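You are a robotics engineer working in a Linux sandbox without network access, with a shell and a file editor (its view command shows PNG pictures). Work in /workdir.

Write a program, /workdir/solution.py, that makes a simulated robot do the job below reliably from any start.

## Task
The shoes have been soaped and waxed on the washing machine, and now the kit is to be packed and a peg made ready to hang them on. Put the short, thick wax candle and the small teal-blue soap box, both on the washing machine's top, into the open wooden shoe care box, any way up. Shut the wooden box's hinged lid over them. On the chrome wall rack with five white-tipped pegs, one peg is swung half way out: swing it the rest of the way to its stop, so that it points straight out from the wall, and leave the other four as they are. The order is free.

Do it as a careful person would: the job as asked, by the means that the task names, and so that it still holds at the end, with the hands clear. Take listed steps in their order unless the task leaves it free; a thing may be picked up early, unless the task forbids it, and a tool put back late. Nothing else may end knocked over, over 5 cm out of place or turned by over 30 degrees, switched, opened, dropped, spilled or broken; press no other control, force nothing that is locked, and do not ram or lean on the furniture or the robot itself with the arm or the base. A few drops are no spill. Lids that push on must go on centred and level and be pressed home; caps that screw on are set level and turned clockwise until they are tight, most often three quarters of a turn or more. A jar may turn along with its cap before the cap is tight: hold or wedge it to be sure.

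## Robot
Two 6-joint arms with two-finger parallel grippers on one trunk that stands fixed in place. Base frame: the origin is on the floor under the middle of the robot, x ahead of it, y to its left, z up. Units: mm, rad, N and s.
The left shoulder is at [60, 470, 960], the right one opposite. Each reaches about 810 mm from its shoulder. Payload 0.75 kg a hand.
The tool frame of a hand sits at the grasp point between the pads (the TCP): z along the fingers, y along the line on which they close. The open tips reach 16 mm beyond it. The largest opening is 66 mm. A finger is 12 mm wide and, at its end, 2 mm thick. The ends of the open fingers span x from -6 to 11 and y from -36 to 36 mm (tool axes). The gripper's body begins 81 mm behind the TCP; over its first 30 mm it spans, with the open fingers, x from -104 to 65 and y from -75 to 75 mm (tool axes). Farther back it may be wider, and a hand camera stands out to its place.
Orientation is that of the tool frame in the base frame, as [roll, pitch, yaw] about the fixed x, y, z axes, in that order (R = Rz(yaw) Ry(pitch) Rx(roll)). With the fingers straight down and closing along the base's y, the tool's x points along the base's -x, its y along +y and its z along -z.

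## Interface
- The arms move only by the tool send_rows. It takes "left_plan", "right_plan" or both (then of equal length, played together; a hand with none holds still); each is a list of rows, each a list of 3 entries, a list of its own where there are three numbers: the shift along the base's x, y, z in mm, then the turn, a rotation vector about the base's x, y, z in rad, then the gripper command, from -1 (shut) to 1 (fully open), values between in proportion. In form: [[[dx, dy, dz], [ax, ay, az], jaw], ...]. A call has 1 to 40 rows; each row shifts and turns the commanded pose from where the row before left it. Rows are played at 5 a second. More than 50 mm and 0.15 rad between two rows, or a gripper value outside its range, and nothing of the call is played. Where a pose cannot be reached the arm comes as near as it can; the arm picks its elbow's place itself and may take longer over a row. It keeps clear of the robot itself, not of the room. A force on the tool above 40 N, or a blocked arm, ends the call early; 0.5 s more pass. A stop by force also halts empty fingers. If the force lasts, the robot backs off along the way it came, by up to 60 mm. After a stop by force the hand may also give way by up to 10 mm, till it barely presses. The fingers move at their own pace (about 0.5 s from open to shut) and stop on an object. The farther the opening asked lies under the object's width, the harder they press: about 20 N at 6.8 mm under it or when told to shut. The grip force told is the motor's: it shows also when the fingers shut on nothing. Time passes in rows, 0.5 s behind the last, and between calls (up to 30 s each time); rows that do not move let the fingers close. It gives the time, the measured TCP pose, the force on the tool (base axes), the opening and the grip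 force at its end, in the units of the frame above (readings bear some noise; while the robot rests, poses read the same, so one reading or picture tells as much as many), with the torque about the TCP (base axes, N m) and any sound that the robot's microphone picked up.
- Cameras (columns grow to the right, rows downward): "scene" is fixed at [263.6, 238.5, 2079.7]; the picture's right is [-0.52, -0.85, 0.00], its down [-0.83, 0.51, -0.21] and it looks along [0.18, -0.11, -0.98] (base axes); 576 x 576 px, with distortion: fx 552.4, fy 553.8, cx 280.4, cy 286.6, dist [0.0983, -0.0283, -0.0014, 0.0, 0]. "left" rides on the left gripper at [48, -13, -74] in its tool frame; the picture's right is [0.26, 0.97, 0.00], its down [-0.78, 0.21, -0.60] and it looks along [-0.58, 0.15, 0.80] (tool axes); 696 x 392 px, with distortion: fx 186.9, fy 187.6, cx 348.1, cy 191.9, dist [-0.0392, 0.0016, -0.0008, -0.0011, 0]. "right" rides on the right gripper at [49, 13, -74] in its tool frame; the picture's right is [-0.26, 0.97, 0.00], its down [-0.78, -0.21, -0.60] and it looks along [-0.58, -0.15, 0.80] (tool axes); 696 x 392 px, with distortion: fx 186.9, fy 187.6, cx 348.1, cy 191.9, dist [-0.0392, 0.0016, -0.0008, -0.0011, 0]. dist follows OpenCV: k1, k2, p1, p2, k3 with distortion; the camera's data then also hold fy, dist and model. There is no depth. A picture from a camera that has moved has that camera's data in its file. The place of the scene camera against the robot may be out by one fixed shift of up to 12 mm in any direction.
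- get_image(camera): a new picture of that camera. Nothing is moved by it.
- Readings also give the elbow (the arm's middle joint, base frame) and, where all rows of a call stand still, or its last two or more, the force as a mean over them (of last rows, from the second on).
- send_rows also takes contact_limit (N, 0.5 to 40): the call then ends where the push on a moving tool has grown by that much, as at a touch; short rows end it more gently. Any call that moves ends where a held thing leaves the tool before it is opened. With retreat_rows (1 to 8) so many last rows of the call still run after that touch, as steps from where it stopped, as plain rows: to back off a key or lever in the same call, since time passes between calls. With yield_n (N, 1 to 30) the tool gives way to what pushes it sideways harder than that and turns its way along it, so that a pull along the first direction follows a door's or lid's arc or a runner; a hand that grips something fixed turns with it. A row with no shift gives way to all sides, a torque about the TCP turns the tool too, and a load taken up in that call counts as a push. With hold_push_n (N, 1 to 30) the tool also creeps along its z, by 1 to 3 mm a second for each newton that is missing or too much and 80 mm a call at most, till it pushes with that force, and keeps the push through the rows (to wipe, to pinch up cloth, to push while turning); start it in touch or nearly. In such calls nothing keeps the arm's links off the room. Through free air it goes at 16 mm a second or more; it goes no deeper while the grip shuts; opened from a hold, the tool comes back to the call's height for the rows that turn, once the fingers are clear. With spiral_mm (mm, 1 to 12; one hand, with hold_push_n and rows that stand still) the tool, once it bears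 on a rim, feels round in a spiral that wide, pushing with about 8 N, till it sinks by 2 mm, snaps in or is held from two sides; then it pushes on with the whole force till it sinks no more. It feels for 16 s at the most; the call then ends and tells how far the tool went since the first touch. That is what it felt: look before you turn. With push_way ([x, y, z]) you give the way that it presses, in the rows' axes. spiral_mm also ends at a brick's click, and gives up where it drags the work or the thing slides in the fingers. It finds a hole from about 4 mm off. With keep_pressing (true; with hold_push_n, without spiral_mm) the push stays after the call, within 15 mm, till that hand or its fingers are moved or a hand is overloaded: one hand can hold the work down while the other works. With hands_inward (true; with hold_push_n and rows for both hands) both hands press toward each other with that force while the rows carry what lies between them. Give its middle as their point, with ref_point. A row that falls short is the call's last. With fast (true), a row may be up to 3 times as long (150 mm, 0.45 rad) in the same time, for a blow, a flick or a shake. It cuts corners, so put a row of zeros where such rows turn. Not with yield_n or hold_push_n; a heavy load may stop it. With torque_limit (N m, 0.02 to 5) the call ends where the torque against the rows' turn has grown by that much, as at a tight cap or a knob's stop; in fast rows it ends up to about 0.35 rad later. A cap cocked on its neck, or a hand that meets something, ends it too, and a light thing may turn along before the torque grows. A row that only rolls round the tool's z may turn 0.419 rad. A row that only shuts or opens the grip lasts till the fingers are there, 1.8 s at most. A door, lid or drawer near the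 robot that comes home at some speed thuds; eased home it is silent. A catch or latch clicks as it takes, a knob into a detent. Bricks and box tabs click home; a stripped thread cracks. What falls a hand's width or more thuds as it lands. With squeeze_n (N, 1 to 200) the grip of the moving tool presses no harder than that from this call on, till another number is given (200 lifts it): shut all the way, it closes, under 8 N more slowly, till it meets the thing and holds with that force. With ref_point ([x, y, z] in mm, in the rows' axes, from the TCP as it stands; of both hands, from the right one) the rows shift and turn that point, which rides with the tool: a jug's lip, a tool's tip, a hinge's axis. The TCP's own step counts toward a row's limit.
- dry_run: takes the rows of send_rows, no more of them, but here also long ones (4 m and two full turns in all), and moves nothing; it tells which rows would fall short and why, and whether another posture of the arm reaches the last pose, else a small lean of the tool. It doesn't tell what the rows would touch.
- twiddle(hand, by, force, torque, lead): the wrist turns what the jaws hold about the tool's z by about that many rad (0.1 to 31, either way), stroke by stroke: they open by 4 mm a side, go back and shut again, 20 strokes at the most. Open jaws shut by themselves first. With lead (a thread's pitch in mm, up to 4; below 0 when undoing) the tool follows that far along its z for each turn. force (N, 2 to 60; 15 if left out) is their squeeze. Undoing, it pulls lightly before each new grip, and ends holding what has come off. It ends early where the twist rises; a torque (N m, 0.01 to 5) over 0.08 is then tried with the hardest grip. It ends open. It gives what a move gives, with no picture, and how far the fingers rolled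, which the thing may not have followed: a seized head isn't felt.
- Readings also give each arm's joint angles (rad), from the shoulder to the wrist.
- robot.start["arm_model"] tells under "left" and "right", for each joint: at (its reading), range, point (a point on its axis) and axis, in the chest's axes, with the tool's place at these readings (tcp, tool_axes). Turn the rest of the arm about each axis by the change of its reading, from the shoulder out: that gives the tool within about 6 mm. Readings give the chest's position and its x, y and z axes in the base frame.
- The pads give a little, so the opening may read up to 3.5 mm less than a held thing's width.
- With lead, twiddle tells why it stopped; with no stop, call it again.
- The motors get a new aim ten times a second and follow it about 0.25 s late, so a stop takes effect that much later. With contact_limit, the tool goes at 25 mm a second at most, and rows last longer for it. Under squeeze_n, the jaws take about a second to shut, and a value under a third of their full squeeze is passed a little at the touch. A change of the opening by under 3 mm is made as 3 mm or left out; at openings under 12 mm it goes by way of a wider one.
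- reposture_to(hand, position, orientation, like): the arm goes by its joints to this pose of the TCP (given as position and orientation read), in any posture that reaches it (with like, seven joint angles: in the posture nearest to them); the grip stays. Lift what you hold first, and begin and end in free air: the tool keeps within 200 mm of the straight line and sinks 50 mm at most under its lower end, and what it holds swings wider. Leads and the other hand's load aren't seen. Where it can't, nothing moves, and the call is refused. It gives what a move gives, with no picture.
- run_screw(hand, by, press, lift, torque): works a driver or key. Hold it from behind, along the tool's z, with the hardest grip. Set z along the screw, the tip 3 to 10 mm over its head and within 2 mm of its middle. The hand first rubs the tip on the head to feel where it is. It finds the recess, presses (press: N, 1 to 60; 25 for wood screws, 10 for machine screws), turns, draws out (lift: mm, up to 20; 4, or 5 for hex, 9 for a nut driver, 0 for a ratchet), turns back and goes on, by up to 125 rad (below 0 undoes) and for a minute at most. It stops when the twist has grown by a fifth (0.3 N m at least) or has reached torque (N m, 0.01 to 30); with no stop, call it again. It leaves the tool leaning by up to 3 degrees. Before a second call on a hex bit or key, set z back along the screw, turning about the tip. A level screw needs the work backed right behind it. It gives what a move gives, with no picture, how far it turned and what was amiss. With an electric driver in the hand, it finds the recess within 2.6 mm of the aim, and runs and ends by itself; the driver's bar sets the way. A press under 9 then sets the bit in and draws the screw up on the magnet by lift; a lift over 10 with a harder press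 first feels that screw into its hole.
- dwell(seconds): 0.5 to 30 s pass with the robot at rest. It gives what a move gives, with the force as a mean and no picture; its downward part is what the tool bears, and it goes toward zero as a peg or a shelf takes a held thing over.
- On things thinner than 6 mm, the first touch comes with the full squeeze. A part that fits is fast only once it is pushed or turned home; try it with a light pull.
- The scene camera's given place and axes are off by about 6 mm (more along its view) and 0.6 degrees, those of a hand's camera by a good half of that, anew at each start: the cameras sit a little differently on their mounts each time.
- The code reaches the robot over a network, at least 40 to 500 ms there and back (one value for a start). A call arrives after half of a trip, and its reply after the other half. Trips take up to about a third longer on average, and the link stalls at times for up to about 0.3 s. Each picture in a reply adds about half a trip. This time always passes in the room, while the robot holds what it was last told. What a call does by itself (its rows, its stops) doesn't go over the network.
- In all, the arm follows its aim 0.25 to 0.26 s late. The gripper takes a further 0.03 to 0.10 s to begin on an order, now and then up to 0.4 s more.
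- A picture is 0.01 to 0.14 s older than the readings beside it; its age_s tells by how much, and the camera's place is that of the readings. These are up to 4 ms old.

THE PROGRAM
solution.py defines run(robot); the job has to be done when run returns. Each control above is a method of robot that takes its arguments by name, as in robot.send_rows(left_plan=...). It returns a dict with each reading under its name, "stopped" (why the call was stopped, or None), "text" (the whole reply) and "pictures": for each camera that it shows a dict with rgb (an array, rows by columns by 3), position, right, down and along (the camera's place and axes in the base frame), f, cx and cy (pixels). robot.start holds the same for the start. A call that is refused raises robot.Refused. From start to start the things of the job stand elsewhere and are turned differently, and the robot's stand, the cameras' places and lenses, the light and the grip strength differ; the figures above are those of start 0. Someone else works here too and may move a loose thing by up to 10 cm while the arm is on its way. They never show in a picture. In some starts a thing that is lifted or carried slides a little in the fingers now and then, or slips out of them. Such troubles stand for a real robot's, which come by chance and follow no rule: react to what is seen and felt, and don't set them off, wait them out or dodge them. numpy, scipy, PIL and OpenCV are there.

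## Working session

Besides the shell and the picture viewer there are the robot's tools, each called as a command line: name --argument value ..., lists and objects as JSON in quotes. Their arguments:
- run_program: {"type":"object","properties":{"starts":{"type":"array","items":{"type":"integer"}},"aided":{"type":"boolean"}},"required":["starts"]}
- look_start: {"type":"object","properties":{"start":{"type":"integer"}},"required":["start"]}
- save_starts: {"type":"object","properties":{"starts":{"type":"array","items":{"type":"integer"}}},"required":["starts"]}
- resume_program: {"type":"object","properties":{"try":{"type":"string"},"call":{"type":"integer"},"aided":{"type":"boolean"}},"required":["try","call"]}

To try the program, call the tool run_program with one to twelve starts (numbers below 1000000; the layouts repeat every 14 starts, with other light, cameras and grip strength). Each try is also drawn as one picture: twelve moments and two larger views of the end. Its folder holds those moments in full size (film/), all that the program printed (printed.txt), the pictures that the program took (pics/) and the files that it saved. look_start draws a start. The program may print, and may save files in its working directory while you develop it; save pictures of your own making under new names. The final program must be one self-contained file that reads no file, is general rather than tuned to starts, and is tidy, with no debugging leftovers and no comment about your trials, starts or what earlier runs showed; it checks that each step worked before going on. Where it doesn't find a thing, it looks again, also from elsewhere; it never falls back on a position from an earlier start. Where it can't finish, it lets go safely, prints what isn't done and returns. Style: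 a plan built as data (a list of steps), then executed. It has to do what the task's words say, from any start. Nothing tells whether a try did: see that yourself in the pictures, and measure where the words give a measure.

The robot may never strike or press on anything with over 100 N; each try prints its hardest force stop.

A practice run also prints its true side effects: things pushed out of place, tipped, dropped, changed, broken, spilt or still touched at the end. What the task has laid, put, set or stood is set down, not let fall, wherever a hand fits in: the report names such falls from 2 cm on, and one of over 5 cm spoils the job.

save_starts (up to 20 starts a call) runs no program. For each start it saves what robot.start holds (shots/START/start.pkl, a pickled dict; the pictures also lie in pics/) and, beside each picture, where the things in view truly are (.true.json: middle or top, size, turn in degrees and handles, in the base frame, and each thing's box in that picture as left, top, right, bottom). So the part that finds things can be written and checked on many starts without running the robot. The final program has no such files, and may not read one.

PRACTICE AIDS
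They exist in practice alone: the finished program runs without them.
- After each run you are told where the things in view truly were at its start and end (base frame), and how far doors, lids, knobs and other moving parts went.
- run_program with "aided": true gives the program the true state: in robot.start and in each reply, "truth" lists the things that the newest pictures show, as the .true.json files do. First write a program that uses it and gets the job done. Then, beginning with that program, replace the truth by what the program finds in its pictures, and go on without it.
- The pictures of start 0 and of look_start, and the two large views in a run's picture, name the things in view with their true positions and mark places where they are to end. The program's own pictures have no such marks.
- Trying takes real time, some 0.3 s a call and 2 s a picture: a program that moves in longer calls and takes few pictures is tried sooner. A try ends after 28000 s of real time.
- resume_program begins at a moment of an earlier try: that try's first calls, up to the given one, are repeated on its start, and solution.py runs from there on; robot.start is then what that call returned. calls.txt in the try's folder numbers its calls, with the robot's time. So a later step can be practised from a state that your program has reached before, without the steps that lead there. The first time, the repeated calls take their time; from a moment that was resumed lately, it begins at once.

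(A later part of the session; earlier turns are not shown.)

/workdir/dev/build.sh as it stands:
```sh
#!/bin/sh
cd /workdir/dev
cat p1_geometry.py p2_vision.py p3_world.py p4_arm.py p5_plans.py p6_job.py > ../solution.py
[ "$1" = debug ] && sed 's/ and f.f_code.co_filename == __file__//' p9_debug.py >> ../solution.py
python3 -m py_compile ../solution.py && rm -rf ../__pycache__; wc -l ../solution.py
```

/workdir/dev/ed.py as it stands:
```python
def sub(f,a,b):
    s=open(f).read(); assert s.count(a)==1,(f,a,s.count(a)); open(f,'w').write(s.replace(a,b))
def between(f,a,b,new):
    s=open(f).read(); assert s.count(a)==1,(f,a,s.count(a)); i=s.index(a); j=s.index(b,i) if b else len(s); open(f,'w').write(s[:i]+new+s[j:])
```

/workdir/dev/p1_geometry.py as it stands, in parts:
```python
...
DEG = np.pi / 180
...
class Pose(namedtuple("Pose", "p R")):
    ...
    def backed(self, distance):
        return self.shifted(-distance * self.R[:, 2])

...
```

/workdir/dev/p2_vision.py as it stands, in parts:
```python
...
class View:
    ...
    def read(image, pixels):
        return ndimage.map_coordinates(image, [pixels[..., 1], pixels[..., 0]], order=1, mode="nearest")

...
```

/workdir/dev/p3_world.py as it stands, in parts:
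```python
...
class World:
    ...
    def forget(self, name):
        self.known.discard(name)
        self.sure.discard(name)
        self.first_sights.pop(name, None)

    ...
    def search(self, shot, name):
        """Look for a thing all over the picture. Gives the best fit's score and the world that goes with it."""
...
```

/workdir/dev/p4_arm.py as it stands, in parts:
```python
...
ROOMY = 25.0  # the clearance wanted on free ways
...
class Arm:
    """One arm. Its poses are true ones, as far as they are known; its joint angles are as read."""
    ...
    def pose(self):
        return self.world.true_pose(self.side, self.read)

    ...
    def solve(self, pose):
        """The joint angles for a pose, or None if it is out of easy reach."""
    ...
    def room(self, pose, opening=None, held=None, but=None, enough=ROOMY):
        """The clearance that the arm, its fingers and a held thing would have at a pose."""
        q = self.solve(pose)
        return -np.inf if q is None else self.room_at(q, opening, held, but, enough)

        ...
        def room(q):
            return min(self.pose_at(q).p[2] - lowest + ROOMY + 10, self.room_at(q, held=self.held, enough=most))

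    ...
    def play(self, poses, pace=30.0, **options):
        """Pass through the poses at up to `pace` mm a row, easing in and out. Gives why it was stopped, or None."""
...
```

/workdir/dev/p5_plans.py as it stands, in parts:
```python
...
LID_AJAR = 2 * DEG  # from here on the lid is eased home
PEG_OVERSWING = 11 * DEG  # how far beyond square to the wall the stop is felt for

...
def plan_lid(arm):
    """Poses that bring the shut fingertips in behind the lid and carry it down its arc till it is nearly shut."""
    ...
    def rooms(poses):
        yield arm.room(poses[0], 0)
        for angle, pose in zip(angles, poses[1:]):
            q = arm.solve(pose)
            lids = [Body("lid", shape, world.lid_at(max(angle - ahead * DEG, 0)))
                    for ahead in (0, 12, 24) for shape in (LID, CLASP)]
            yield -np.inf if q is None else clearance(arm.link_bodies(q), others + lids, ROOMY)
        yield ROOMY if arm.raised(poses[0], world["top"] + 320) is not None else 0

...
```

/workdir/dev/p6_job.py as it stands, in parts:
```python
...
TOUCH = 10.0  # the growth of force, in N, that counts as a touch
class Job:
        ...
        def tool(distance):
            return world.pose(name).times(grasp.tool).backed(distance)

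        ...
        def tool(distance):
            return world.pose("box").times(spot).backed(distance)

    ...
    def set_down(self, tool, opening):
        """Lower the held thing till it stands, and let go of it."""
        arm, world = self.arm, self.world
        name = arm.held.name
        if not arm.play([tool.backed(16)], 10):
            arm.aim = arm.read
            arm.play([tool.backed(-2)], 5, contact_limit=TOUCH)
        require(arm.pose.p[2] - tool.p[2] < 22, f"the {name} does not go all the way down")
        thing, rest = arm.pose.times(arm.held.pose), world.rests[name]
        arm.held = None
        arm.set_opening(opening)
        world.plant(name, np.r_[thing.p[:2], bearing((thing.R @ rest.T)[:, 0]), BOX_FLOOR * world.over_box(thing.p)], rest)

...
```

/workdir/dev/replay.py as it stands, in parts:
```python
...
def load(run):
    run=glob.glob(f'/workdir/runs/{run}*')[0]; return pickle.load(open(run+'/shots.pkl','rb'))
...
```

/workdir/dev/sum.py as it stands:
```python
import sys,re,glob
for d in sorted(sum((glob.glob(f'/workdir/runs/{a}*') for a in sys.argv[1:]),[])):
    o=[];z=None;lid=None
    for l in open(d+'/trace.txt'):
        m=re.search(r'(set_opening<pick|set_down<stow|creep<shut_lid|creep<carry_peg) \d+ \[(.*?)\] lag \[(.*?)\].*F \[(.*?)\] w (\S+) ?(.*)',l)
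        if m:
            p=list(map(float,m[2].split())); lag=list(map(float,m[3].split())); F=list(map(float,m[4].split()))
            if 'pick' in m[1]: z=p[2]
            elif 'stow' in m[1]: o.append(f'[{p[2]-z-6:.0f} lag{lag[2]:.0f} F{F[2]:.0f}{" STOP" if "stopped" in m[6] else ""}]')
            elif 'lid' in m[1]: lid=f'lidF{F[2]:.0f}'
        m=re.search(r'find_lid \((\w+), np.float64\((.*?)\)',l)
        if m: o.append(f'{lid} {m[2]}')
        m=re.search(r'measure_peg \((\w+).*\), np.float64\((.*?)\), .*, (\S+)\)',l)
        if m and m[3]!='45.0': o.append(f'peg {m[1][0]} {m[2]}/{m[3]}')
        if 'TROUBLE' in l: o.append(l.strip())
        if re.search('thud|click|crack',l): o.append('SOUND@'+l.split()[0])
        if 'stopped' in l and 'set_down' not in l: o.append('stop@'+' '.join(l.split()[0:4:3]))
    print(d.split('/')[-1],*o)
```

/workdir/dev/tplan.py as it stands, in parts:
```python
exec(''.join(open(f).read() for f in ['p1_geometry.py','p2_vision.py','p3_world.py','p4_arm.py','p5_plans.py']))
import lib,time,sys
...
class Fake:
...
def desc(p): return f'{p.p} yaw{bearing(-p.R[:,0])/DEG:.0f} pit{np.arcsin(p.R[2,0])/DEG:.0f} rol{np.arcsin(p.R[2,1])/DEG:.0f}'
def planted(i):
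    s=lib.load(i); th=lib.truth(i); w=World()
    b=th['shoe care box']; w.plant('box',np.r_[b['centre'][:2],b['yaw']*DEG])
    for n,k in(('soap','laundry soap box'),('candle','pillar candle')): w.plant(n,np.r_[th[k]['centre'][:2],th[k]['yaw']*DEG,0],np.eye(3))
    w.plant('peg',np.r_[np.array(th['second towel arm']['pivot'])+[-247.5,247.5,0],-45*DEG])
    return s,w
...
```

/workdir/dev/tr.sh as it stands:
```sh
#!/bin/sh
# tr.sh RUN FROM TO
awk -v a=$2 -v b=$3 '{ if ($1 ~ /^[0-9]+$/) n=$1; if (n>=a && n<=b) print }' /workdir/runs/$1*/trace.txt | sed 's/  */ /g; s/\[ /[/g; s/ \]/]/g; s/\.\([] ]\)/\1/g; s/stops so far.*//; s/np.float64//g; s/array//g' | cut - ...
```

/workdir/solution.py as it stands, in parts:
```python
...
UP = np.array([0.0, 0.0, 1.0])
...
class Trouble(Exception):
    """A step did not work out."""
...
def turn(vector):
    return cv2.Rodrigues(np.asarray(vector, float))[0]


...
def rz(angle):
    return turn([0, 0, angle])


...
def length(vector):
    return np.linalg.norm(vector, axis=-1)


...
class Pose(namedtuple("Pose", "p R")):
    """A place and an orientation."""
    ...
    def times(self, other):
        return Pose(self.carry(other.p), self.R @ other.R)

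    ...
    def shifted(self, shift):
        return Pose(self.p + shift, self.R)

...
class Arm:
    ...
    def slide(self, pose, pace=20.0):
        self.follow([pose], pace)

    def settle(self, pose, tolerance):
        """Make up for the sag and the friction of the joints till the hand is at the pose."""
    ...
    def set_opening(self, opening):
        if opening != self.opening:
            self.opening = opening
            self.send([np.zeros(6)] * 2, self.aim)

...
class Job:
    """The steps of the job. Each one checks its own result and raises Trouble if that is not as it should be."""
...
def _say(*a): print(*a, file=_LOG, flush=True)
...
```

```bash
cd /workdir/dev; cat > /tmp/e3.py <<'EOF'
from ed import *
f='p6_job.py'
sub(f,'''        if not arm.play([tool.backed(16)], 10):
            arm.aim = arm.read
            arm.play([tool.backed(-2)], 5, contact_limit=TOUCH)
''','''        touched = arm.play([tool.backed(16)], 10)
        for _ in range(3):
            if not touched and arm.pose.p[2] - tool.p[2] > 4:
                arm.aim = arm.read
                touched = arm.play([tool.backed(-2)], 5, contact_limit=TOUCH)
''')
EOF
PYTHONPATH=. python3 /tmp/e3.py && ./build.sh debug
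cd /workdir/runs; python3 - <<'EOF'
import re,glob,numpy as np,collections
rows=[]
for d in sorted(glob.glob('009*')+glob.glob('01[0-2]*')):
    for l in open(d+'/trace.txt'):
        m=re.search(r'^(\d+) t\d+ (\w) (\S+) \d+ \[(.*?)\] lag \[(.*?)\].*F \[(.*?)\] w (\S+)',l)
        if m:
            F=np.array(m[6].split(),float); rows.append((np.linalg.norm(F),d,m[1],m[3],m[4],F))
best=collections.defaultdict(list)
for r in rows: best[r[3]].append(r)
for k,v in sorted(best.items(),key=lambda kv:-max(r[0] for r in kv[1]))[:14]:
    v.sort(key=lambda r:-r[0]); print(k,len(v),[f'{r[0]:.0f}@{r[1][9:]}:{r[2]}' for r in v[:5]],v[0][4],v[0][5])
EOF
```

```text
1559 ../solution.py
creep<carry_peg 967 ['40@47:118', '40@47:119', '40@43:111', '40@43:113', '40@43:114']  483.  -98. 1164. [-22.  34.  -0.]
settle<shut_lid 26 ['38@28:65', '35@37:52', '35@32:66', '34@44:53', '32@16:57']  350.   88. 1096. [ 20. -28.  17.]
travel<shut_lid 31 ['36@19:57', '35@42:76', '34@43:55', '33@21:58', '32@15:60']  298.   51. 1118. [-14.  26. -20.]
settle<stow 200 ['35@44:22', '35@44:23', '34@21:21', '32@21:24', '30@46:45']  460.  154. 1035. [ 27. -21.   8.]
withdraw<travel 6 ['34@42:36', '29@53:32', '17@45:44', '13@32:22', '13@46:22']  501.  255. 1106. [-27.  12. -17.]
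leave_peg<swing_peg 120 ['32@47:122', '31@19:119', '31@59:131', '31@19:120', '30@36:125']  441. -115. 1150. [ 14. -29.   1.]
pick<pack 204 ['32@16:17', '29@51:29', '27@58:17', '24@51:20', '22@51:25'] 561. 299. 970. [-28.  12. -10.]
stow<pack 126 ['32@31:30', '32@45:27', '31@31:29', '31@49:30', '30@59:28']  456.  135. 1084. [-20.  20. -15.]
set_down<stow 79 ['31@20:61', '25@49:27', '22@42:71', '20@45:25', '19@32:28'] 348. 216. 914. [ 0. -2. 31.]
set_opening<travel 73 ['31@45:29', '30@49:32', '26@32:64', '25@58:27', '24@46:54']  457.  132. 1083. [-20.  19. -14.]
travel<stow 67 ['30@49:20', '29@28:22', '29@21:18', '28@46:42', '28@21:44']  456.  147. 1047. [-20.  18. -13.]
set_opening<leave_peg 40 ['28@19:117', '24@43:115', '19@47:120', '19@59:129', '18@58:94']  478. -104. 1153. [-14.  24.  -3.]
travel<lookouts 126 ['27@36:44', '24@28:38', '23@15:38', '22@59:54', '22@27:34']  355.  221. 1194. [-16.  10. -20.]
settle<pick 159 ['27@51:22', '26@16:10', '25@44:10', '23@51:26', '22@58:10'] 504. 332. 927. [27. -4. -0.]
```

```bash
cd /workdir/dev; python3 - <<'EOF'
import pickle,glob,numpy as np
R=[]
for d in sorted(glob.glob('../runs/009*')+glob.glob('../runs/01[0-2]*')):
    s,M=pickle.load(open(d+'/moves.pkl','rb'))
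    for n,k,r in M:
        if 'left_plan' in k and not r['stopped']:
            R.append((r['left_joint angles'][3],np.linalg.norm(r['left_force']),r['left_width'],r['left_position'][2]))
R=np.array(R); free=(R[:,2]>20)|(R[:,3]>1060)&(R[:,2]<2)
for a in np.arange(0.5,1.6,0.1):
    m=free&(R[:,0]>a)&(R[:,0]<=a+.1)
    if m.any(): print(f'{a:.1f}',m.sum(),np.percentile(R[m,1],[50,90,100]).round(0))
EOF
cat > /tmp/e4.py <<'EOF'
from ed import *
f='p5_plans.py'
sub(f,'''        yield arm.room(poses[0], 0)
''','''        yield arm.room(poses[0], 0)
        yield ROOMY * min(arm.solve(poses[0])[2] / EASY_ELBOW, 1)
''')
sub(f,'''PEG_OVERSWING = ''','''EASY_ELBOW = 1.0  # with a straighter elbow, the friction of the joints reads as a large force
PEG_OVERSWING = ''')
EOF
cat > tlid.py <<'EOF'
exec(open('tplan.py').read().split("if __name__")[0])
for i in range(14):
    s,w=planted(i); arm=Arm(Fake(s),w,'left'); w.forget('soap'); w.forget('candle'); t=time.time()
    P=plan_lid(arm); Q=[arm.solve(p) for p in P]
    print(i,desc(P[0]),'elbow',' '.join(f'{Q[k][2]:.2f}' for k in (0,1,len(Q)//2,-1)),f'room{arm.room(P[0],0):.0f} tilt{np.arccos(-P[0].R[2,2])/DEG:.0f} {time.time()-t:.1f}s')
EOF
python3 tlid.py; PYTHONPATH=. python3 /tmp/e4.py; python3 tlid.py
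```

```text
0.5 8 [30. 35. 35.]
0.6 45 [25. 35. 38.]
0.7 47 [18. 30. 32.]
0.8 58 [24. 30. 34.]
0.9 63 [25. 29. 32.]
1.0 69 [17. 27. 31.]
1.1 107 [16. 25. 27.]
1.2 88 [17. 23. 25.]
1.3 89 [11. 21. 23.]
1.4 201 [10. 18. 23.]
1.5 189 [11. 17. 22.]
0 [ 346.   97. 1111.] yaw-48 pit0 rol0 elbow 0.70 1.00 1.39 1.81 room25 tilt0 0.0s
1 [ 336.   61. 1111.] yaw-83 pit-9 rol5 elbow 0.83 1.11 1.48 1.85 room25 tilt10 0.0s
2 [ 356.  -35. 1110.] yaw-89 pit-26 rol14 elbow 0.75 1.18 1.50 1.69 room25 tilt30 0.2s
3 [ 419.  314. 1111.] yaw-30 pit0 rol0 elbow 1.24 1.15 0.92 1.08 room25 tilt0 0.0s
4 [ 394.   30. 1111.] yaw-46 pit-20 rol-0 elbow 0.63 0.97 1.19 1.38 room25 tilt20 0.1s
5 [ 304.   59. 1111.] yaw-56 pit0 rol0 elbow 0.62 0.99 1.45 1.91 room25 tilt0 0.0s
6 [ 309.   33. 1111.] yaw-87 pit-9 rol5 elbow 0.74 1.06 1.48 1.86 room25 tilt10 0.0s
7 [ 356.  -40. 1110.] yaw-90 pit-26 rol14 elbow 0.70 1.15 1.48 1.67 room25 tilt30 0.2s
8 [ 413.  395. 1111.] yaw-20 pit0 rol0 elbow 1.38 1.38 1.36 1.57 room25 tilt0 0.0s
9 [ 359.   10. 1111.] yaw-53 pit-20 rol0 elbow 0.68 1.12 1.47 1.75 room25 tilt20 0.1s
10 [ 337.  -24. 1110.] yaw-91 pit-26 rol14 elbow 0.91 1.28 1.60 1.80 room25 tilt30 0.2s
11 [ 358.  383. 1111.] yaw-25 pit0 rol0 elbow 1.57 1.52 1.39 1.53 room25 tilt0 0.0s
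12 [ 384.   40. 1111.] yaw-50 pit-20 rol0 elbow 0.79 1.22 1.59 1.90 room25 tilt20 0.1s
13 [ 297.   59. 1111.] yaw-57 pit0 rol0 elbow 0.65 1.01 1.46 1.93 room25 tilt0 0.0s
0 [ 371.   79. 1111.] yaw-45 pit-20 rol0 elbow 1.07 1.33 1.57 1.80 room25 tilt20 0.1s
1 [ 336.   44. 1111.] yaw-52 pit-20 rol-0 elbow 1.02 1.33 1.62 1.90 room25 tilt20 0.1s
2 [ 326.  -34. 1110.] yaw-92 pit-26 rol14 elbow 0.88 1.26 1.58 1.77 room25 tilt30 0.5s
3 [ 419.  314. 1111.] yaw-30 pit0 rol0 elbow 1.24 1.15 0.92 1.08 room25 tilt0 0.0s
4 [ 394.   34. 1110.] yaw-13 pit-26 rol-14 elbow 1.03 1.25 1.39 1.44 room25 tilt30 0.2s
5 [ 330.   44. 1111.] yaw-53 pit-20 rol0 elbow 1.04 1.35 1.64 1.91 room25 tilt20 0.1s
6 [ 279.   16. 1111.] yaw-60 pit-20 rol0 elbow 1.04 1.37 1.68 1.98 room25 tilt20 0.2s
7 [ 326.  -39. 1110.] yaw-92 pit-26 rol14 elbow 0.84 1.24 1.56 1.76 room25 tilt30 0.5s
8 [ 413.  395. 1111.] yaw-20 pit0 rol0 elbow 1.38 1.38 1.36 1.57 room25 tilt0 0.0s
9 [ 359.   16. 1110.] yaw11 pit-14 rol-26 elbow 1.07 1.37 1.64 1.81 room25 tilt30 0.3s
10 [ 337.  -24. 1110.] yaw-91 pit-26 rol14 elbow 0.91 1.28 1.60 1.80 room25 tilt30 0.4s
11 [ 358.  383. 1111.] yaw-25 pit0 rol0 elbow 1.57 1.52 1.39 1.53 room25 tilt0 0.0s
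12 [ 389.   27. 1110.] yaw14 pit-14 rol-26 elbow 1.02 1.45 1.74 1.96 room25 tilt30 0.4s
13 [ 324.   44. 1111.] yaw-53 pit-20 rol0 elbow 1.06 1.36 1.65 1.93 room25 tilt20 0.1s
```

```bash
cd /workdir/dev; cat > p8_scen.py <<'EOF'

_pick, _DONE = Job.pick, set()
def _pick2(self, name):
    _pick(self, name)
    if name in _DONE: return
    _DONE.add(name); arm = self.arm; base = self.taken_from; c = base.times(arm.held.pose).p; opts = []
    for a in range(0, 360, 30) if name == "candle" else (0, 180):
        axis = rz(a * DEG) @ (base.R[:, 0] * [1, 1, 0]); axis /= length(axis)
        R = turn(axis * (50 if name == "soap" else 58) * DEG); p = Pose(c + R @ (base.p - c) + UP * 30, R @ base.R)
        opts.append((arm.room(p, 66, arm.held), a, p))
    r, a, p = max(opts, key=lambda o: (o[0], -abs(o[1] - 90))); _say("SCEN", name, r, a)
    if r < 0: return
    arm.slide(p.shifted(UP * 30)); arm.slide(p); arm.settle(p, 3); arm.held = None; arm.set_opening(66); arm.slide(p.backed(80))
    raise Trouble("staged topple")
Job.pick = _pick2
EOF
./build.sh debug; cat p8_scen.py >> ../solution.py
```

```text
1561 ../solution.py
```

run_program --starts '[1,2,7,9]' --aided true

```text
start 1: the program ran to its end; ended at 209 s after 135 calls; force stops 1, the hardest at 40 N; side effects: none; picture: runs/013_start1/film.png
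truly, at the start (base frame, mm): pillar candle middle [319.0, 379.0, 875.0], turned 157.0 degrees; shoe care box middle [397.0, 220.0, 910.0], turned 180.0 degrees; laundry soap box middle [508.0, 383.0, 880.0], turned 41.0 degrees; shoe care box lid middle [397.0, 125.0, 1046.0], turned to 100.0 degrees (shut 0.0, open 100.0); second towel arm middle [704.0, 56.0, 1165.0], turned to 45.0 degrees (shut 0.0, open 95.0); floor rag middle [420.0, 549.0, 862.0], its own corners [[423.0, 576.0, 853.0], [490.0, 458.0, 853.0], [287.0, 563.0, 855.0], [466.0, 669.0, 856.0]], 55% lying open; washing machine program dial middle [256.0, 435.0, 776.0], turned to 0.0 degrees (shut 0.0, open 315.0); washing machine soap drawer middle [347.0, 616.0, 770.0], slid to 0.0 (shut 0.0, open 200.0)
truly, at the end (base frame, mm): shoe care box middle [397.0, 220.0, 910.0], turned 180.0 degrees; shoe care box lid middle [397.0, 221.0, 974.0], turned to -0.0 degrees (shut 0.0, open 100.0); second towel arm middle [661.0, -63.0, 1165.0], turned to 95.0 degrees (shut 0.0, open 95.0); floor rag middle [420.0, 549.0, 862.0], its own corners [[423.0, 576.0, 853.0], [490.0, 458.0, 853.0], [287.0, 563.0, 855.0], [466.0, 669.0, 856.0]], 55% lying open; washing machine program dial middle [256.0, 435.0, 776.0], turned to 0.0 degrees (shut 0.0, open 315.0)
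truly, parts that move: shoe care box lid turns from 0 (shut) to 100 (open) degrees: 100 at the start, -0 to 100 on the way, -0 at the end; second towel arm turns from 0 (shut) to 95 (open) degrees: 45 at the start, 45 to 95 on the way, 95 at the end; washing machine program dial turns from 0 (shut) to 315 (open) degrees: 0 at the start, 0 to 0 on the way, 0 at the end; washing machine soap drawer slides from 0 (shut) to 200 (open) mm: 0 at the start, 0 to 0 on the way, 0 at the end; lowest towel arm turns from 0 (shut) to 95 (open) degrees: 0 at the start, 0 to 0 on the way, 0 at the end; middle towel arm turns from 0 (shut) to 95 (open) degrees: 0 at the start, 0 to 0 on the way, 0 at the end; fourth towel arm turns from 0 (shut) to 95 (open) degrees: 0 at the start, 0 to 0 on the way, 0 at the end; top towel arm turns from 0 (shut) to 95 (open) degrees: 0 at the start, 0 to 0 on the way, 0 at the end
Trouble: staged topple.
  at call 22
Trouble: the peg is not seen.
  at call 134
All done.

start 2: the program ran to its end; ended at 205 s after 126 calls; force stops 0; side effects: none; picture: runs/013_start2/film.png
truly, at the start (base frame, mm): pillar candle middle [408.0, 277.0, 875.0], turned -21.0 degrees; shoe care box middle [420.0, 140.0, 910.0], turned 180.0 degrees; laundry soap box middle [561.0, 295.0, 880.0], turned 106.0 degrees; shoe care box lid middle [420.0, 45.0, 1046.0], turned to 100.0 degrees (shut 0.0, open 100.0); second towel arm middle [704.0, 6.0, 1165.0], turned to 45.0 degrees (shut 0.0, open 95.0); floor rag middle [420.0, 499.0, 862.0], its own corners [[423.0, 526.0, 853.0], [490.0, 408.0, 853.0], [287.0, 513.0, 855.0], [466.0, 619.0, 856.0]], 55% lying open; spark button middle [640.0, -490.0, 1230.0], slid to -0.0 (shut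 0.0, open 3.0); water heater knob middle [630.0, -360.0, 1230.0], turned to 0.0 degrees (shut 0.0, open 130.0); washing machine program dial middle [256.0, 385.0, 776.0], turned to 0.0 degrees (shut 0.0, open 315.0); washing machine soap drawer middle [347.0, 566.0, 770.0], slid to 0.0 (shut 0.0, open 200.0)
truly, at the end (base frame, mm): shoe care box middle [420.0, 140.0, 910.0], turned -180.0 degrees; shoe care box lid middle [420.0, 141.0, 974.0], turned to -0.0 degrees (shut 0.0, open 100.0); second towel arm middle [661.0, -113.0, 1165.0], turned to 95.0 degrees (shut 0.0, open 95.0); spark button middle [640.0, -490.0, 1230.0], slid to -0.0 (shut 0.0, open 3.0); floor rag middle [420.0, 499.0, 862.0], its own corners [[423.0, 526.0, 853.0], [490.0, 408.0, 853.0], [287.0, 513.0, 855.0], [466.0, 619.0, 856.0]], 55% lying open; water heater knob middle [630.0, -360.0, 1230.0], turned to 0.0 degrees (shut 0.0, open 130.0); washing machine program dial middle [256.0, 385.0, 776.0], turned to 0.0 degrees (shut 0.0, open 315.0); washing machine soap drawer middle [347.0, 566.0, 770.0], slid to 0.0 (shut 0.0, open 200.0)
truly, parts that move: shoe care box lid turns from 0 (shut) to 100 (open) degrees: 100 at the start, -0 to 100 on the way, -0 at the end; second towel arm turns from 0 (shut) to 95 (open) degrees: 45 at the start, 45 to 95 on the way, 95 at the end; spark button slides from 0 (shut) to 3 (open) mm: -0 at the start, -0 to -0 on the way, -0 at the end; water heater knob turns from 0 (shut) to 130 (open) degrees: 0 at the start, 0 to 0 on the way, 0 at the end; washing machine program dial turns from 0 (shut) to 315 (open) degrees: 0 at the start, 0 to 0 on the way, 0 at the end; washing machine soap drawer slides from 0 (shut) to 200 (open) mm: 0 at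 the start, 0 to 0 on the way, 0 at the end; lowest towel arm turns from 0 (shut) to 95 (open) degrees: 0 at the start, 0 to 0 on the way, 0 at the end; middle towel arm turns from 0 (shut) to 95 (open) degrees: 0 at the start, 0 to 0 on the way, 0 at the end
All done.

start 7: the program ran to its end; ended at 204 s after 136 calls; force stops 0; side effects: none; picture: runs/013_start7/film.png
truly, at the start (base frame, mm): pillar candle middle [387.0, 312.0, 875.0], turned -107.0 degrees; shoe care box middle [420.0, 135.0, 910.0], turned -180.0 degrees; laundry soap box middle [477.0, 282.0, 880.0], turned 98.0 degrees; shoe care box lid middle [420.0, 40.0, 1046.0], turned to 100.0 degrees (shut 0.0, open 100.0); second towel arm middle [704.0, 6.0, 1165.0], turned to 45.0 degrees (shut 0.0, open 95.0); floor rag middle [420.0, 499.0, 862.0], its own corners [[423.0, 526.0, 853.0], [490.0, 408.0, 853.0], [287.0, 513.0, 855.0], [466.0, 619.0, 856.0]], 55% lying open; water heater knob middle [630.0, -360.0, 1230.0], turned to 0.0 degrees (shut 0.0, open 130.0); washing machine program dial middle [256.0, 385.0, 776.0], turned to 0.0 degrees (shut 0.0, open 315.0); washing machine soap drawer middle [347.0, 566.0, 770.0], slid to 0.0 (shut 0.0, open 200.0)
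truly, at the end (base frame, mm): shoe care box middle [420.0, 135.0, 910.0], turned -180.0 degrees; shoe care box lid middle [420.0, 136.0, 974.0], turned to -0.0 degrees (shut 0.0, open 100.0); second towel arm middle [660.0, -109.0, 1165.0], turned to 93.6 degrees (shut 0.0, open 95.0); floor rag middle [420.0, 499.0, 862.0], its own corners [[423.0, 526.0, 853.0], [490.0, 408.0, 853.0], [287.0, 513.0, 855.0], [466.0, 619.0, 856.0]], 55% lying open; water heater knob middle [630.0, -360.0, 1230.0], turned to 0.0 degrees (shut 0.0, open 130.0); washing machine program dial middle [256.0, 385.0, 776.0], turned to 0.0 degrees (shut 0.0, open 315.0); washing machine soap drawer middle [347.0, 566.0, 770.0], slid to 0.0 (shut 0.0, open 200.0)
truly, parts that move: shoe care box lid turns from 0 (shut) to 100 (open) degrees: 100 at the start, -0 to 100 on the way, -0 at the end; second towel arm turns from 0 (shut) to 95 (open) degrees: 45 at the start, 45 to 93.6 on the way, 93.6 at the end; water heater knob turns from 0 (shut) to 130 (open) degrees: 0 at the start, 0 to 0 on the way, 0 at the end; washing machine program dial turns from 0 (shut) to 315 (open) degrees: 0 at the start, 0 to 0 on the way, 0 at the end; washing machine soap drawer slides from 0 (shut) to 200 (open) mm: 0 at the start, 0 to 0 on the way, 0 at the end; lowest towel arm turns from 0 (shut) to 95 (open) degrees: 0 at the start, 0 to 0 on the way, 0 at the end; middle towel arm turns from 0 (shut) to 95 (open) degrees: 0 at the start, 0 to 0 on the way, 0 at the end; fourth towel arm turns from 0 (shut) to 95 (open) degrees: 0 at the start, 0 to 0 on the way, 0 at the end
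Trouble: staged topple.
  at call 46
All done.

start 9: the program ran to its end; ended at 186 s after 137 calls; force stops 1, the hardest at 40 N; side effects: none; picture: runs/013_start9/film.png
truly, at the start (base frame, mm): pillar candle middle [319.0, 322.0, 875.0], turned 22.0 degrees; shoe care box middle [420.0, 186.0, 910.0], turned -180.0 degrees; laundry soap box middle [430.0, 362.0, 880.0], turned -155.0 degrees; shoe care box lid middle [420.0, 91.0, 1046.0], turned to 100.0 degrees (shut 0.0, open 100.0); second towel arm middle [704.0, 56.0, 1165.0], turned to 45.0 degrees (shut 0.0, open 95.0); floor rag middle [420.0, 549.0, 862.0], its own corners [[423.0, 576.0, 853.0], [490.0, 458.0, 853.0], [287.0, 563.0, 855.0], [466.0, 669.0, 856.0]], 55% lying open; spark button middle [640.0, -440.0, 1230.0], slid to -0.0 (shut 0.0, open 3.0); water heater knob middle [630.0, -310.0, 1230.0], turned to 0.0 degrees (shut 0.0, open 130.0); washing machine program dial middle [256.0, 435.0, 776.0], turned to 0.0 degrees (shut 0.0, open 315.0); washing machine soap drawer middle [347.0, 616.0, 770.0], slid to 0.0 (shut 0.0, open 200.0)
truly, at the end (base frame, mm): shoe care box middle [420.0, 186.0, 910.0], turned -180.0 degrees; shoe care box lid middle [420.0, 187.0, 974.0], turned to -0.0 degrees (shut 0.0, open 100.0); second towel arm middle [661.0, -63.0, 1165.0], turned to 95.0 degrees (shut 0.0, open 95.0); spark button middle [640.0, -440.0, 1230.0], slid to -0.0 (shut 0.0, open 3.0); floor rag middle [420.0, 549.0, 862.0], its own corners [[423.0, 576.0, 853.0], [490.0, 458.0, 853.0], [287.0, 563.0, 855.0], [466.0, 669.0, 856.0]], 55% lying open; water heater knob middle [630.0, -310.0, 1230.0], turned to 0.0 degrees (shut 0.0, open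 130.0); washing machine program dial middle [256.0, 435.0, 776.0], turned to 0.0 degrees (shut 0.0, open 315.0); washing machine soap drawer middle [347.0, 616.0, 770.0], slid to 0.0 (shut 0.0, open 200.0)
truly, parts that move: shoe care box lid turns from 0 (shut) to 100 (open) degrees: 100 at the start, -0 to 100 on the way, -0 at the end; second towel arm turns from 0 (shut) to 95 (open) degrees: 45 at the start, 45 to 95 on the way, 95 at the end; spark button slides from 0 (shut) to 3 (open) mm: -0 at the start, -0 to -0 on the way, -0 at the end; water heater knob turns from 0 (shut) to 130 (open) degrees: 0 at the start, 0 to 0 on the way, 0 at the end; washing machine program dial turns from 0 (shut) to 315 (open) degrees: 0 at the start, 0 to 0 on the way, 0 at the end; washing machine soap drawer slides from 0 (shut) to 200 (open) mm: 0 at the start, 0 to 0 on the way, 0 at the end; lowest towel arm turns from 0 (shut) to 95 (open) degrees: 0 at the start, 0 to 0 on the way, 0 at the end; middle towel arm turns from 0 (shut) to 95 (open) degrees: 0 at the start, 0 to 0 on the way, 0 at the end
Trouble: staged topple.
  at call 22
Trouble: the arm was stopped: it fell short.
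  at call 59
All done.
```

```bash
cd /workdir/dev; python3 sum.py 013; grep -h SCEN ../runs/013*/trace.txt; ./tr.sh 013_start1 17 42 | cut -c1-150; ./tr.sh 013_start1 126 140 | cut -c1-150; echo; ./tr.sh 013_start7 46 68 | cut -c1-150; echo; ./tr.sh 013_start9 22 36 | grep -E "LOOK|set_op" | cut -c1-150;  ./tr.sh 013_start9 54 66 | cut -c1-150
```

```text
013_start1 TROUBLE in pack ('soap',) [20 lag4 F5] [6 lag8 F-5 STOP] [18 lag-0 F7] [4 lag3 F-2 STOP] lidF20 1.1 stop@127 creep<carry_peg peg F 5.2/95.0 peg F 5.2/95.0 TROUBLE in swing_peg () peg T 5.7/95.0
013_start2 [21 lag5 F4] [0 lag1 F8] [22 lag0 F6] [7 lag3 F-2 STOP] lidF18 1.3 peg T 4.3/95.0
013_start7 [28 lag4 F4] [14 lag8 F-7 STOP] TROUBLE in pack ('candle',) [22 lag3 F6] [5 lag4 F0 STOP] lidF19 1.3 peg T 4.1/93.6
013_start9 TROUBLE in pack ('soap',) [23 lag6 F4] [0 lag1 F8] TROUBLE in pack ('candle',) [16 lag-0 F4] [5 lag6 F-2 STOP] lidF19 1.3 stop@131 creep<carry_peg peg T 4.3/95.0
SCEN soap 21.641014440923755 0
SCEN candle -3.4958808178688514 0
SCEN soap -inf 0
SCEN candle -4.265002346976829 30
SCEN soap -4.318381442428645 180
SCEN candle 0.5381463270305176 60
SCEN soap 22.26086237326092 0
SCEN candle 1.0283344611672192 30
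17 t27 l pick<_pick2 8 [507 387 951] lag [-1.9 0.7 -24.6] [0.1 3.2 -0.5] F [5 -1 -8] w 39.7 
SCEN soap 21.641014440923755 0
18 t31 l _pick2<pack 16 [501 396 946] lag [1.4 -0.9 -2.9] [-0.3 0.9 0.3] F [17 1 -5] w 39.7 
19 t33 l _pick2<pack 4 [500 397 931] lag [1.7 0.3 12.2] [0.1 -1.7 0.5] F [3 -2 4] w 39.6 
20 t34 l settle<_pick2 2 [498 397 919] lag [-0.4 0.5 0.8] [-0.1 -0.1 0.4] F [3 -1 4] w 39.6 
21 t35 l set_opening<_pick2 2 [498 397 918] lag [-0.3 0.3 -0.7] [-0.1 0.2 0.3] F [0 0 5] w 65.6 
22 t37 l _pick2<pack 6 [457 439 962] lag [1.5 -0.5 -7.4] [-0.4 1 0.3] F [14 2 -4] w 65.6 
TROUBLE in pack ('soap',)
23 LOOK left top848 lid99 box-0.18[-8.5 -2] soap+0.94[4.9 7.8] candle-0.00[-8.7 -3.2] cpu7
24 t41 l travel<pick 10 [519 375 979] lag [-3.7 1.4 -0.2] [-0.6 0.3 -0.4] F [-19 5 -5] w 65.6 
25 LOOK left top849 lid99 box-0.12[-8.7 -2.1] soap+0.92[-1.7 0.9] candle-0.00[-8.8 -3.4] cpu7
26 t42 l settle<pick 3 [517 367 979] lag [0.7 0.5 0.3] [0.3 0.1 0.4] F [-19 4 -6] w 65.6 
27 t44 l pick<_pick2 5 [518 366 942] lag [2.3 -0.8 4] [0.2 -0.3 0.1] F [5 -0 5] w 65.6 
28 LOOK left top849 lid99 box-0.11[-8.7 -2.2] soap+0.93[-1.6 1] candle-0.00[-8.8 -3.4] cpu7
29 t46 l settle<pick 1 [516 365 938] lag [0 -1.3 -0.8] [0 -0.5 -0] F [-4 0 2] w 65.6 
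30 t48 l pick<_pick2 6 [516 366 899] lag [-0.3 -0.4 0.6] [-0.1 -0.2 -0.1] F [4 -3 6] w 65.6 
31 LOOK left top849 lid99 box-0.06[-8.7 -2.2] soap+0.95[-0.8 1] candle-0.00[-8.8 -3.4] cpu7
32 t50 l set_opening<pick 2 [516 366 898] lag [-0.2 0 -0.3] [-0 -0.1 -0.1] F [1 -1 8] w 39.6 
33 t52 l pick<_pick2 8 [515 367 954] lag [-2.3 0.5 -25] [0.3 2.9 -0.4] F [-1 0 -11] w 39.6 
34 t56 l travel<stow 14 [446 227 1037] lag [4.9 -1.2 -6] [2.4 1 -0.2] F [22 -12 5] w 39.6 
35 LOOK scene top849 lid99 box+0.92[-9.3 -2.9] candle-0.00[-8.7 -3.3] cpu7
36 LOOK left top849 lid99 box+0.85[-4.4 -0.2] candle-0.00[-7.2 -2.6] cpu7
37 t58 l settle<stow 3 [444 230 1044] lag [-0.6 -1.6 0.1] [0.6 0 -0] F [21 -12 6] w 39.6 
38 t60 l stow<pack 8 [442 234 956] lag [-3.3 2.6 11.1] [-0.2 -1.2 0.5] F [8 -6 3] w 39.6 
39 t61 l settle<stow 2 [442 233 948] lag [-2.9 1.7 3.8] [-0.5 -0.3 -0] F [-10 6 -2] w 39.6 
40 t62 l settle<stow 1 [445 231 942] lag [0.4 -0 -1.9] [-0.2 0.3 -0.2] F [-16 10 -8] w 39.6 
41 t64 l set_down<stow 5 [448 230 924] lag [2.9 -1.8 4.3] [-0.3 -0.4 0] F [3 -1 5] w 39.6 
42 t66 l set_down<stow 7 [444 231 910] lag [-0.8 -0.7 8] [-0.1 -0 0.1] F [-15 8 -5] w 39.6 stopped in row 7 (left hand): the force on the tool changed
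126 t191 l creep<carry_peg 2 [516 -52 1172] lag [1.4 -1.2 -0.5] [-0.9 1 0.1] F [-22 25 0] w 10.1 
127 t192 l creep<carry_peg 2 [516 -53 1172] lag [1.5 0.5 -0.7] [-1.2 1.8 0.1] F [-3 4 -1] w 9.9 stopped in row 2 (left hand): the force on the tool pa
 carry_peg (True, ([489 , -55.2, 1172.7]), (5.2))
128 t194 l set_opening<leave_peg 2 [516 -53 1172] lag [0 0.1 0.3] [0.3 -0.9 0] F [4 -5 3] w 65.9 
129 t195 l leave_peg<swing_peg 3 [501 -59 1170] lag [4.4 -4.4 -14.6] [0.8 0.8 0.1] F [16 -15 -2] w 65.9 
130 t197 l leave_peg<swing_peg 4 [472 -57 1186] lag [1.1 0 1.5] [0.1 0.1 0.2] F [14 -15 -1] w 65.9 
131 t199 l leave_peg<swing_peg 5 [420 -62 1188] lag [-1.1 -0.3 3.5] [0.1 -0.2 -0.1] F [11 -17 0] w 65.9 
 follow_peg None
 follow_peg None
 follow_peg None
 follow_peg None
 follow_peg None
 follow_peg None
 follow_peg None
 measure_peg (False, ([489 , -55.2, 1172.7]), (5.2), -1, 95.0)
133 t206 l travel<park 21 [297 475 1180] lag [-3.1 5.6 22.6] [-2.9 1.5 -1.2] F [7 0 -1] w 65.9 
 follow_peg None
 follow_peg None
 follow_peg None
 follow_peg None
 follow_peg None
 follow_peg None
 follow_peg None
 measure_peg (False, ([489 , -55.2, 1172.7]), (5.2), -1, 95.0)
TROUBLE in swing_peg ()
 follow_peg [465.6 -79.1 1173.7]
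 measure_peg (True, ([466.5, -77.7, 1173.7]), (5.7), -1, 95.0)

46 t73 l _pick2<pack 6 [349 381 952] lag [0 0.2 -6.1] [-0.7 1.3 -0.2] F [12 1 -7] w 66.0 
TROUBLE in pack ('candle',)
47 LOOK left top849 lid100 box+0.89[0.6 -2.2] soap-0.00[2.8 0.3] candle+0.82[-4.8 -3.4]LYING cpu9
48 t77 l travel<pick 13 [379 327 962] lag [-0.9 0.7 5.4] [-0.9 -0 -0.2] F [1 -1 7] w 66.0 
49 LOOK left top849 lid100 box+0.93[2.5 0.9] soap-0.00[3.2 0.8] candle+0.76[-2 0.6]LYING cpu9
50 t79 l settle<pick 4 [383 331 955] lag [0.2 -0.4 -3.9] [0.4 0.4 -0.4] F [6 -1 6] w 66.0 
51 t80 l pick<_pick2 4 [384 331 921] lag [0.5 -0.2 1.5] [0.3 -0.3 0.2] F [2 -1 6] w 66.0 
52 LOOK left top850 lid100 box+0.91[2.8 1] soap-0.00[3.2 0.8] candle+0.61[-1.6 0.3]LYING cpu9
53 t82 l pick<_pick2 6 [383 331 881] lag [-0.2 -0.3 0.9] [0.1 -0.2 -0.1] F [2 -1 7] w 66.0 
54 LOOK left top850 lid100 box+0.92[2.6 0.8] soap-0.00[3.2 0.8] candle-0.50[-1.6 0.3]LYING cpu10
55 t85 l set_opening<pick 2 [383 331 880] lag [-0.4 0 -0.6] [0 0.1 -0] F [-0 -0 8] w 42.5 
56 t87 l pick<_pick2 8 [381 333 943] lag [-2.4 1.6 -17.1] [1.4 2 0.1] F [0 -0 -10] w 42.5 
57 t96 l travel<stow 29 [407 147 1031] lag [1.1 1.1 2.5] [2 1.4 0.3] F [-16 17 -9] w 42.5 
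58 LOOK scene top850 lid101 box+0.83[2.5 0.1] soap+0.90[1.8 3.3] cpu13
59 LOOK left top850 lid100 box+0.88[1.2 -0.5] soap+0.74[1.5 0.6] cpu13
60 t98 l settle<stow 3 [407 140 1011] lag [2.5 -3.4 -17] [1.6 1.6 0] F [21 -20 6] w 42.5 
61 t99 l settle<stow 3 [405 143 1029] lag [1 -0.8 0.5] [-0.2 -0.3 -0] F [20 -20 6] w 42.5 
62 t101 l stow<pack 8 [399 157 934] lag [-4.9 1.1 5] [-0.5 -0.6 -0.3] F [12 -14 0] w 42.5 
63 t102 l settle<stow 2 [403 158 938] lag [-0.7 2.2 9] [-0.8 -0.8 -0.2] F [-11 12 -6] w 42.5 
64 t104 l settle<stow 2 [405 157 932] lag [0.5 1.2 3.5] [-0.4 -0.3 0.2] F [-9 10 -2] w 42.5 
65 t104 l settle<stow 1 [405 156 928] lag [1.4 0.5 -1.2] [0.1 0.3 0.4] F [-13 14 -4] w 42.5 
66 t106 l set_down<stow 5 [405 156 908] lag [1.2 -3 3.3] [-0.1 0 0.1] F [2 -3 6] w 42.5 
67 t108 l set_down<stow 7 [403 160 891] lag [-0.8 -1.5 3.5] [-0.2 -0.4 -0.1] F [-1 2 0] w 42.5 stopped in row 7 (left hand): the force on the tool cha
68 t109 l set_opening<set_down 2 [402 161 892] lag [-1 0.9 1.3] [0.4 0.5 -0] F [-12 10 -3] w 55.4 

23 LOOK left top848 lid99 box+0.94[-3.3 -3.1] soap+0.76[-4.1 0.8] candle-0.00[-2.3 0.9] cpu5
25 LOOK left top849 lid99 box-0.20[-3 -3.1] soap+0.94[-3.5 1.2] candle-0.00[-2.3 0.9] cpu6
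27 LOOK left top849 lid99 box-0.73[-3 -3.1] soap+0.94[-3 0.5] candle-0.00[-2.3 0.9] cpu6
30 LOOK left top849 lid99 box-0.00[-3 -3.2] soap+0.95[-2.7 0.1] candle-0.00[-2.3 0.9] cpu6
31 t39 l set_opening<pick 2 [443 346 897] lag [-0.1 -0.5 -1.3] [-0.1 0.1 0] F [-9 3 2] w 39.6 
34 LOOK scene top849 lid100 box+0.86[-3.3 -2] candle-0.00[-2.4 0.7] cpu6
35 LOOK left top850 lid100 box+0.83[-2.1 -1.8] candle-0.00[-2.1 0.7] cpu6
54 t74 l settle<_pick2 5 [312 322 953] lag [5 2.3 39.5] [-5.5 8.7 -0.9] F [3 0 6] w 42.4 
55 t75 l settle<_pick2 5 [313 323 951] lag [5.3 2.8 38.3] [-5 8.7 -1] F [2 1 5] w 42.4 
56 t76 l settle<_pick2 5 [313 323 951] lag [5.1 3.3 37.8] [-4.8 8.7 -1] F [-0 -1 6] w 42.4 
57 t77 l settle<_pick2 5 [312 324 951] lag [4.9 3.7 37.7] [-4.7 8.7 -1.1] F [-2 -0 6] w 42.4 
58 t79 l set_opening<_pick2 2 [312 324 950] lag [2.6 2.1 18.5] [-2.2 4.3 -0.5] F [3 -0 -0] w 65.6 
59 t80 l _pick2<pack 6 [307 323 951] lag [60.6 24.6 -9.7] [-3.3 8.8 -1] F [2 2 -3] w 65.6 it fell short
TROUBLE in pack ('candle',)
60 LOOK left top849 lid100 box-0.31[-2.3 -2.2] soap-0.00[-1 -0.7] candle+0.84[0.5 2.2] cpu7
61 t83 l travel<pick 11 [321 349 966] lag [-3.5 -0.5 0.4] [-0.3 -0.2 0.3] F [-11 4 -5] w 65.6 
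62 LOOK left top850 lid100 box-0.00[-2.3 -2.2] soap-0.00[-1.1 -0.8] candle+0.93[-2.6 -2] cpu8
63 t84 l travel<pick 4 [319 346 967] lag [-1.3 0.2 -0.2] [-0.4 0.3 -0] F [-9 5 -4] w 65.6 
64 LOOK left top850 lid100 box-0.25[-2.3 -2.2] soap-0.00[-1.1 -0.8] candle+0.89[-2.9 -2.5] cpu8
65 t86 l pick<_pick2 4 [321 344 932] lag [1.2 -0.6 4.9] [-0.4 -0 -0.2] F [1 -0 7] w 65.6 
66 LOOK left top850 lid100 box-0.76[-2.3 -2.2] soap-0.00[-1.1 -0.8] candle+0.88[-2.7 -1.3] cpu8
```

```bash
cd /workdir/dev; ./tr.sh 013_start1 0 8 | cut -c1-150;  ./tr.sh 013_start1 88 108 | cut -c1-150; cat dbg3.py
```

```text
0 LOOK scene top836 lid100 box-0.92[-19.2 -2.8] soap-0.80[-19.6 0.7] cpu2
1 LOOK left top845 lid100 box+0.88[-10.9 -2.4] soap+0.88[-12.9 -1.6] candle-0.81[-10.6 -2.6] cpu3
2 LOOK scene top844 lid100 box+0.92[-10.6 -2.8] soap+0.81[-10.9 0.5] candle+0.60[-14.6 -2.4] cpu3
3 LOOK left top845 lid100 box+0.88[-10.2 -2.8] soap+0.88[-12.2 -1.8] candle+0.84[-10.4 -2.8] cpu3
4 t7 l travel<lookouts 8 [323 350 1206] lag [3.2 0.3 -9.3] [0.7 1.5 0.3] F [-0 2 -9] w 66.0 
5 LOOK left top846 lid99 box+0.95[-7.4 -3.4] soap+0.89[-8.3 -2.3] candle-0.00[-8.8 -3.5] cpu3
6 t9 l travel<lookouts 6 [302 257 1236] lag [1.8 -2.8 -4.1] [0.9 -0 0.2] F [5 -0 1] w 66.0 
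7 LOOK left top846 lid99 box+0.89[-8.6 -1.6] soap+0.91[-9.6 -4.8] candle-0.00[-9.1 -3.3] cpu4
 follow_peg [562.8 174.5 1162.9]
8 t15 l travel<pick 12 [495 381 980] lag [-7.1 0.3 5.9] [0.9 -0.8 -0.4] F [-15 2 -4] w 66.0 
88 t138 l creep<shut_lid 2 [330 274 995] lag [-3.2 4.6 25.9] [-1.8 -2 0] F [3 -2 20] w 0.0 
89 t140 l shut_lid<_attempt2 6 [322 279 1048] lag [0.8 -1.1 -16.1] [1.3 1.9 -0.2] F [-1 -2 -9] w 0.0 
90 t142 l set_opening<shut_lid 2 [323 279 1049] lag [0.5 -0.4 -6.5] [0.4 0.7 -0.1] F [3 -4 -3] w 65.8 
91 t144 l travel<lookouts 7 [323 347 1209] lag [2.8 -2.6 -5.7] [0.1 0.7 -0.5] F [-1 -2 -10] w 65.8 
 find_lid (True, (1.1))
 follow_peg [568.7 177.8 1174.3]
 measure_peg (True, ([568.4, 178.3, 1174.5]), (-41.5), -1, 45.0)
94 t150 l travel<take_peg 19 [506 242 1180] lag [-3 -0.9 7.6] [0.2 0.3 1.2] F [2 0 6] w 65.8 
 follow_peg [576.7 205.5 1173.3]
96 t152 l take_peg<swing_peg 4 [543 239 1168] lag [-3.4 1.1 -5.6] [0.3 1 0.7] F [-14 5 -3] w 65.8 
97 t154 l settle<take_peg 2 [548 238 1172] lag [1.2 0 -0.9] [0.1 0.1 0.4] F [-15 3 -4] w 65.8 
 follow_peg [578.1 207 1174.3]
99 t156 l take_peg<swing_peg 4 [579 217 1174] lag [2.5 3.3 -0.2] [0.2 0.2 0.3] F [-14 6 -4] w 65.8 
100 t157 l settle<take_peg 1 [578 214 1176] lag [1.7 0.1 1.3] [-0 -0.1 0.1] F [-7 4 0] w 65.8 
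 follow_peg [575.4 208.6 1172.6]
102 t159 l take_peg<swing_peg 3 [593 196 1171] lag [-1.9 -0.8 -2.1] [-0.1 0.2 -0] F [-15 9 -3] w 65.8 
103 t160 l set_opening<take_peg 2 [594 196 1173] lag [-0 -0.9 1.1] [-0.3 0.1 -0.1] F [-12 5 -1] w 9.6 
104 t165 l carry_peg<g 19 [514 -12 1173] lag [0.7 -1.9 0.4] [-0.6 0.9 -0.1] F [-15 15 0] w 9.9 
105 t166 l creep<carry_peg 2 [514 -14 1173] lag [0.7 -2 0.2] [-0.8 1 0] F [-15 12 -0] w 9.9 
106 t167 l creep<carry_peg 2 [514 -15 1173] lag [0.9 -1.7 0.2] [-0.8 0.7 -0.1] F [-15 14 0] w 10.0 
107 t169 l creep<carry_peg 2 [514 -17 1173] lag [0.9 -1.7 0.1] [-0.7 0.6 -0] F [-14 16 0] w 10.0 
108 t170 l creep<carry_peg 2 [514 -19 1173] lag [0.7 -1.5 -0.1] [-0.8 0.6 0.1] F [-13 15 -1] w 10.1 
import sys
from replay import *
S=load(sys.argv[1]); ims=[]
for s in S:
    if str(s['n']) in sys.argv[2:]:
        shot,w=shot_of(s); v=shot.view; eye=w.eye(shot); tip=w['peg'][:3].copy()
        im=np.ascontiguousarray(np.asarray(s['picture']['rgb'])[:,:,::-1]); k=4
        e=v.project(eye,tip)[0]; w2=w.clone(); r=w2.follow_peg(shot,(6,6,6))
        print(s['n'],s['camera'],'exp',e,'dist',length(tip-eye.p),'res',r,'after',w2['peg'][:3],'hand',w[s['camera']][:3],w2[s['camera']][:3],w[s['camera']][3:]/DEG,w2[s['camera']][3:]/DEG,'sd',np.sqrt(np.diag(w.spread))[SLOTS['peg']])
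        im=cv2.resize(im,None,fx=k,fy=k,interpolation=cv2.INTER_CUBIC)
        def mark(p,c): cv2.circle(im,tuple(((p+0.5)*k-0.5).round().astype(int)),4,c,1)
        for p in v.project(eye,w.pose('peg').carry([[d,0,0] for d in range(0,351,22)])): mark(p,(0,0,255))
        if r is not None: mark(v.project(w2.eye(shot),r)[0],(255,0,0))
        for p in v.project(w2.eye(shot),w2.pose('peg').carry([[d,0,0] for d in range(0,351,22)])): mark(p,(0,255,0))
        x,y=(e*k).astype(int); x=np.clip(x,300,im.shape[1]-300); y=np.clip(y,200,im.shape[0]-200)
        ims.append(im[y-200:y+200,x-300:x+300])
mont(ims,cols=2)
```

```bash
cd /workdir/dev; python3 dbg3.py 013_start1 93 95 98 101 132 135; cd ../runs; grep -h "measure_peg.*45.0)" 009*/trace.txt 01*/trace.txt | sed 's/np.float64//g; s/array//g; s/  */ /g' | awk '{print}' | sed 's/.*\]), (\(.*\)), .*, 45.0)/\1/' | sort -n | tr '\n' ' '
```

```text
93 scene exp [427.9 322.8] dist 981.2674907660629 res [ 568.2  180.5 1168.9] after [ 559.2  188.2 1173.4] hand [ 9.6  3.5 21.8] [ 9.8  4.1 22. ] [-0.  -0.4 -0. ] [-0.  -0.4  0. ] sd [5.6 5.4 4.2 0. ]
95 left exp [357.3 116.7] dist 172.82883775122318 res [ 576.2  203.2 1171.8] after [ 571.8  189.5 1175.8] hand [-0.   0.2  0.8] [-1.  -2.4  0.3] [ 0.8 -0.6 -0.2] [ 0.9 -0.1 -2.4] sd [5.2 5.6 4.3 0. ]
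98 left exp [350.1 133.4] dist 128.49587794911062 res [ 577.9  207.1 1174.4] after [ 577.8  207.1 1174.3] hand [-0.4 -1.1  0.7] [-0.5 -1.2  0.6] [ 0.7 -0.6 -1.5] [ 0.7 -0.7 -1.2] sd [15.1  7.2  5.9  0. ]
101 left exp [355.9 162.3] dist 93.29715277511896 res [ 576.3  208.4 1172.4] after [ 576.3  208.4 1172.4] hand [-0.4 -1.   0.4] [-0.4 -1.1  0.6] [ 0.7 -0.8 -1.1] [ 0.9 -0.6 -1. ] sd [15.   7.2  4.7  0. ]
132 scene exp [295.3 350.3] dist 926.2443942180795 res None after [ 489.   -55.2 1172.7] hand [10.2  5.5 22.2] [10.2  5.5 22.2] [-0.  -0.4  0.1] [-0.  -0.4  0.1] sd [14.4  5.4  4.7  0. ]
135 scene exp [295.3 350.3] dist 926.2443942180795 res [ 465.6  -79.9 1174.7] after [ 480.4  -53.  1174.5] hand [10.2  5.5 22.2] [10.5  5.6 22.2] [-0.  -0.4  0.1] [-0.  -0.4  0.1] sd [14.4  5.4  4.7  0. ]
-46.0 -46.0 -46.0 -45.5 -45.5 -45.5 -45.5 -45.5 -45.5 -45.5 -45.5 -45.0 -45.0 -45.0 -45.0 -45.0 -45.0 -45.0 -45.0 -45.0 -45.0 -44.5 -44.5 -44.5 -44.5 -44.5 -44.5 -44.5 -44.5 -44.5 -44.5 -44.5 -44.0 -44.0 -43.5 -41.5 
```

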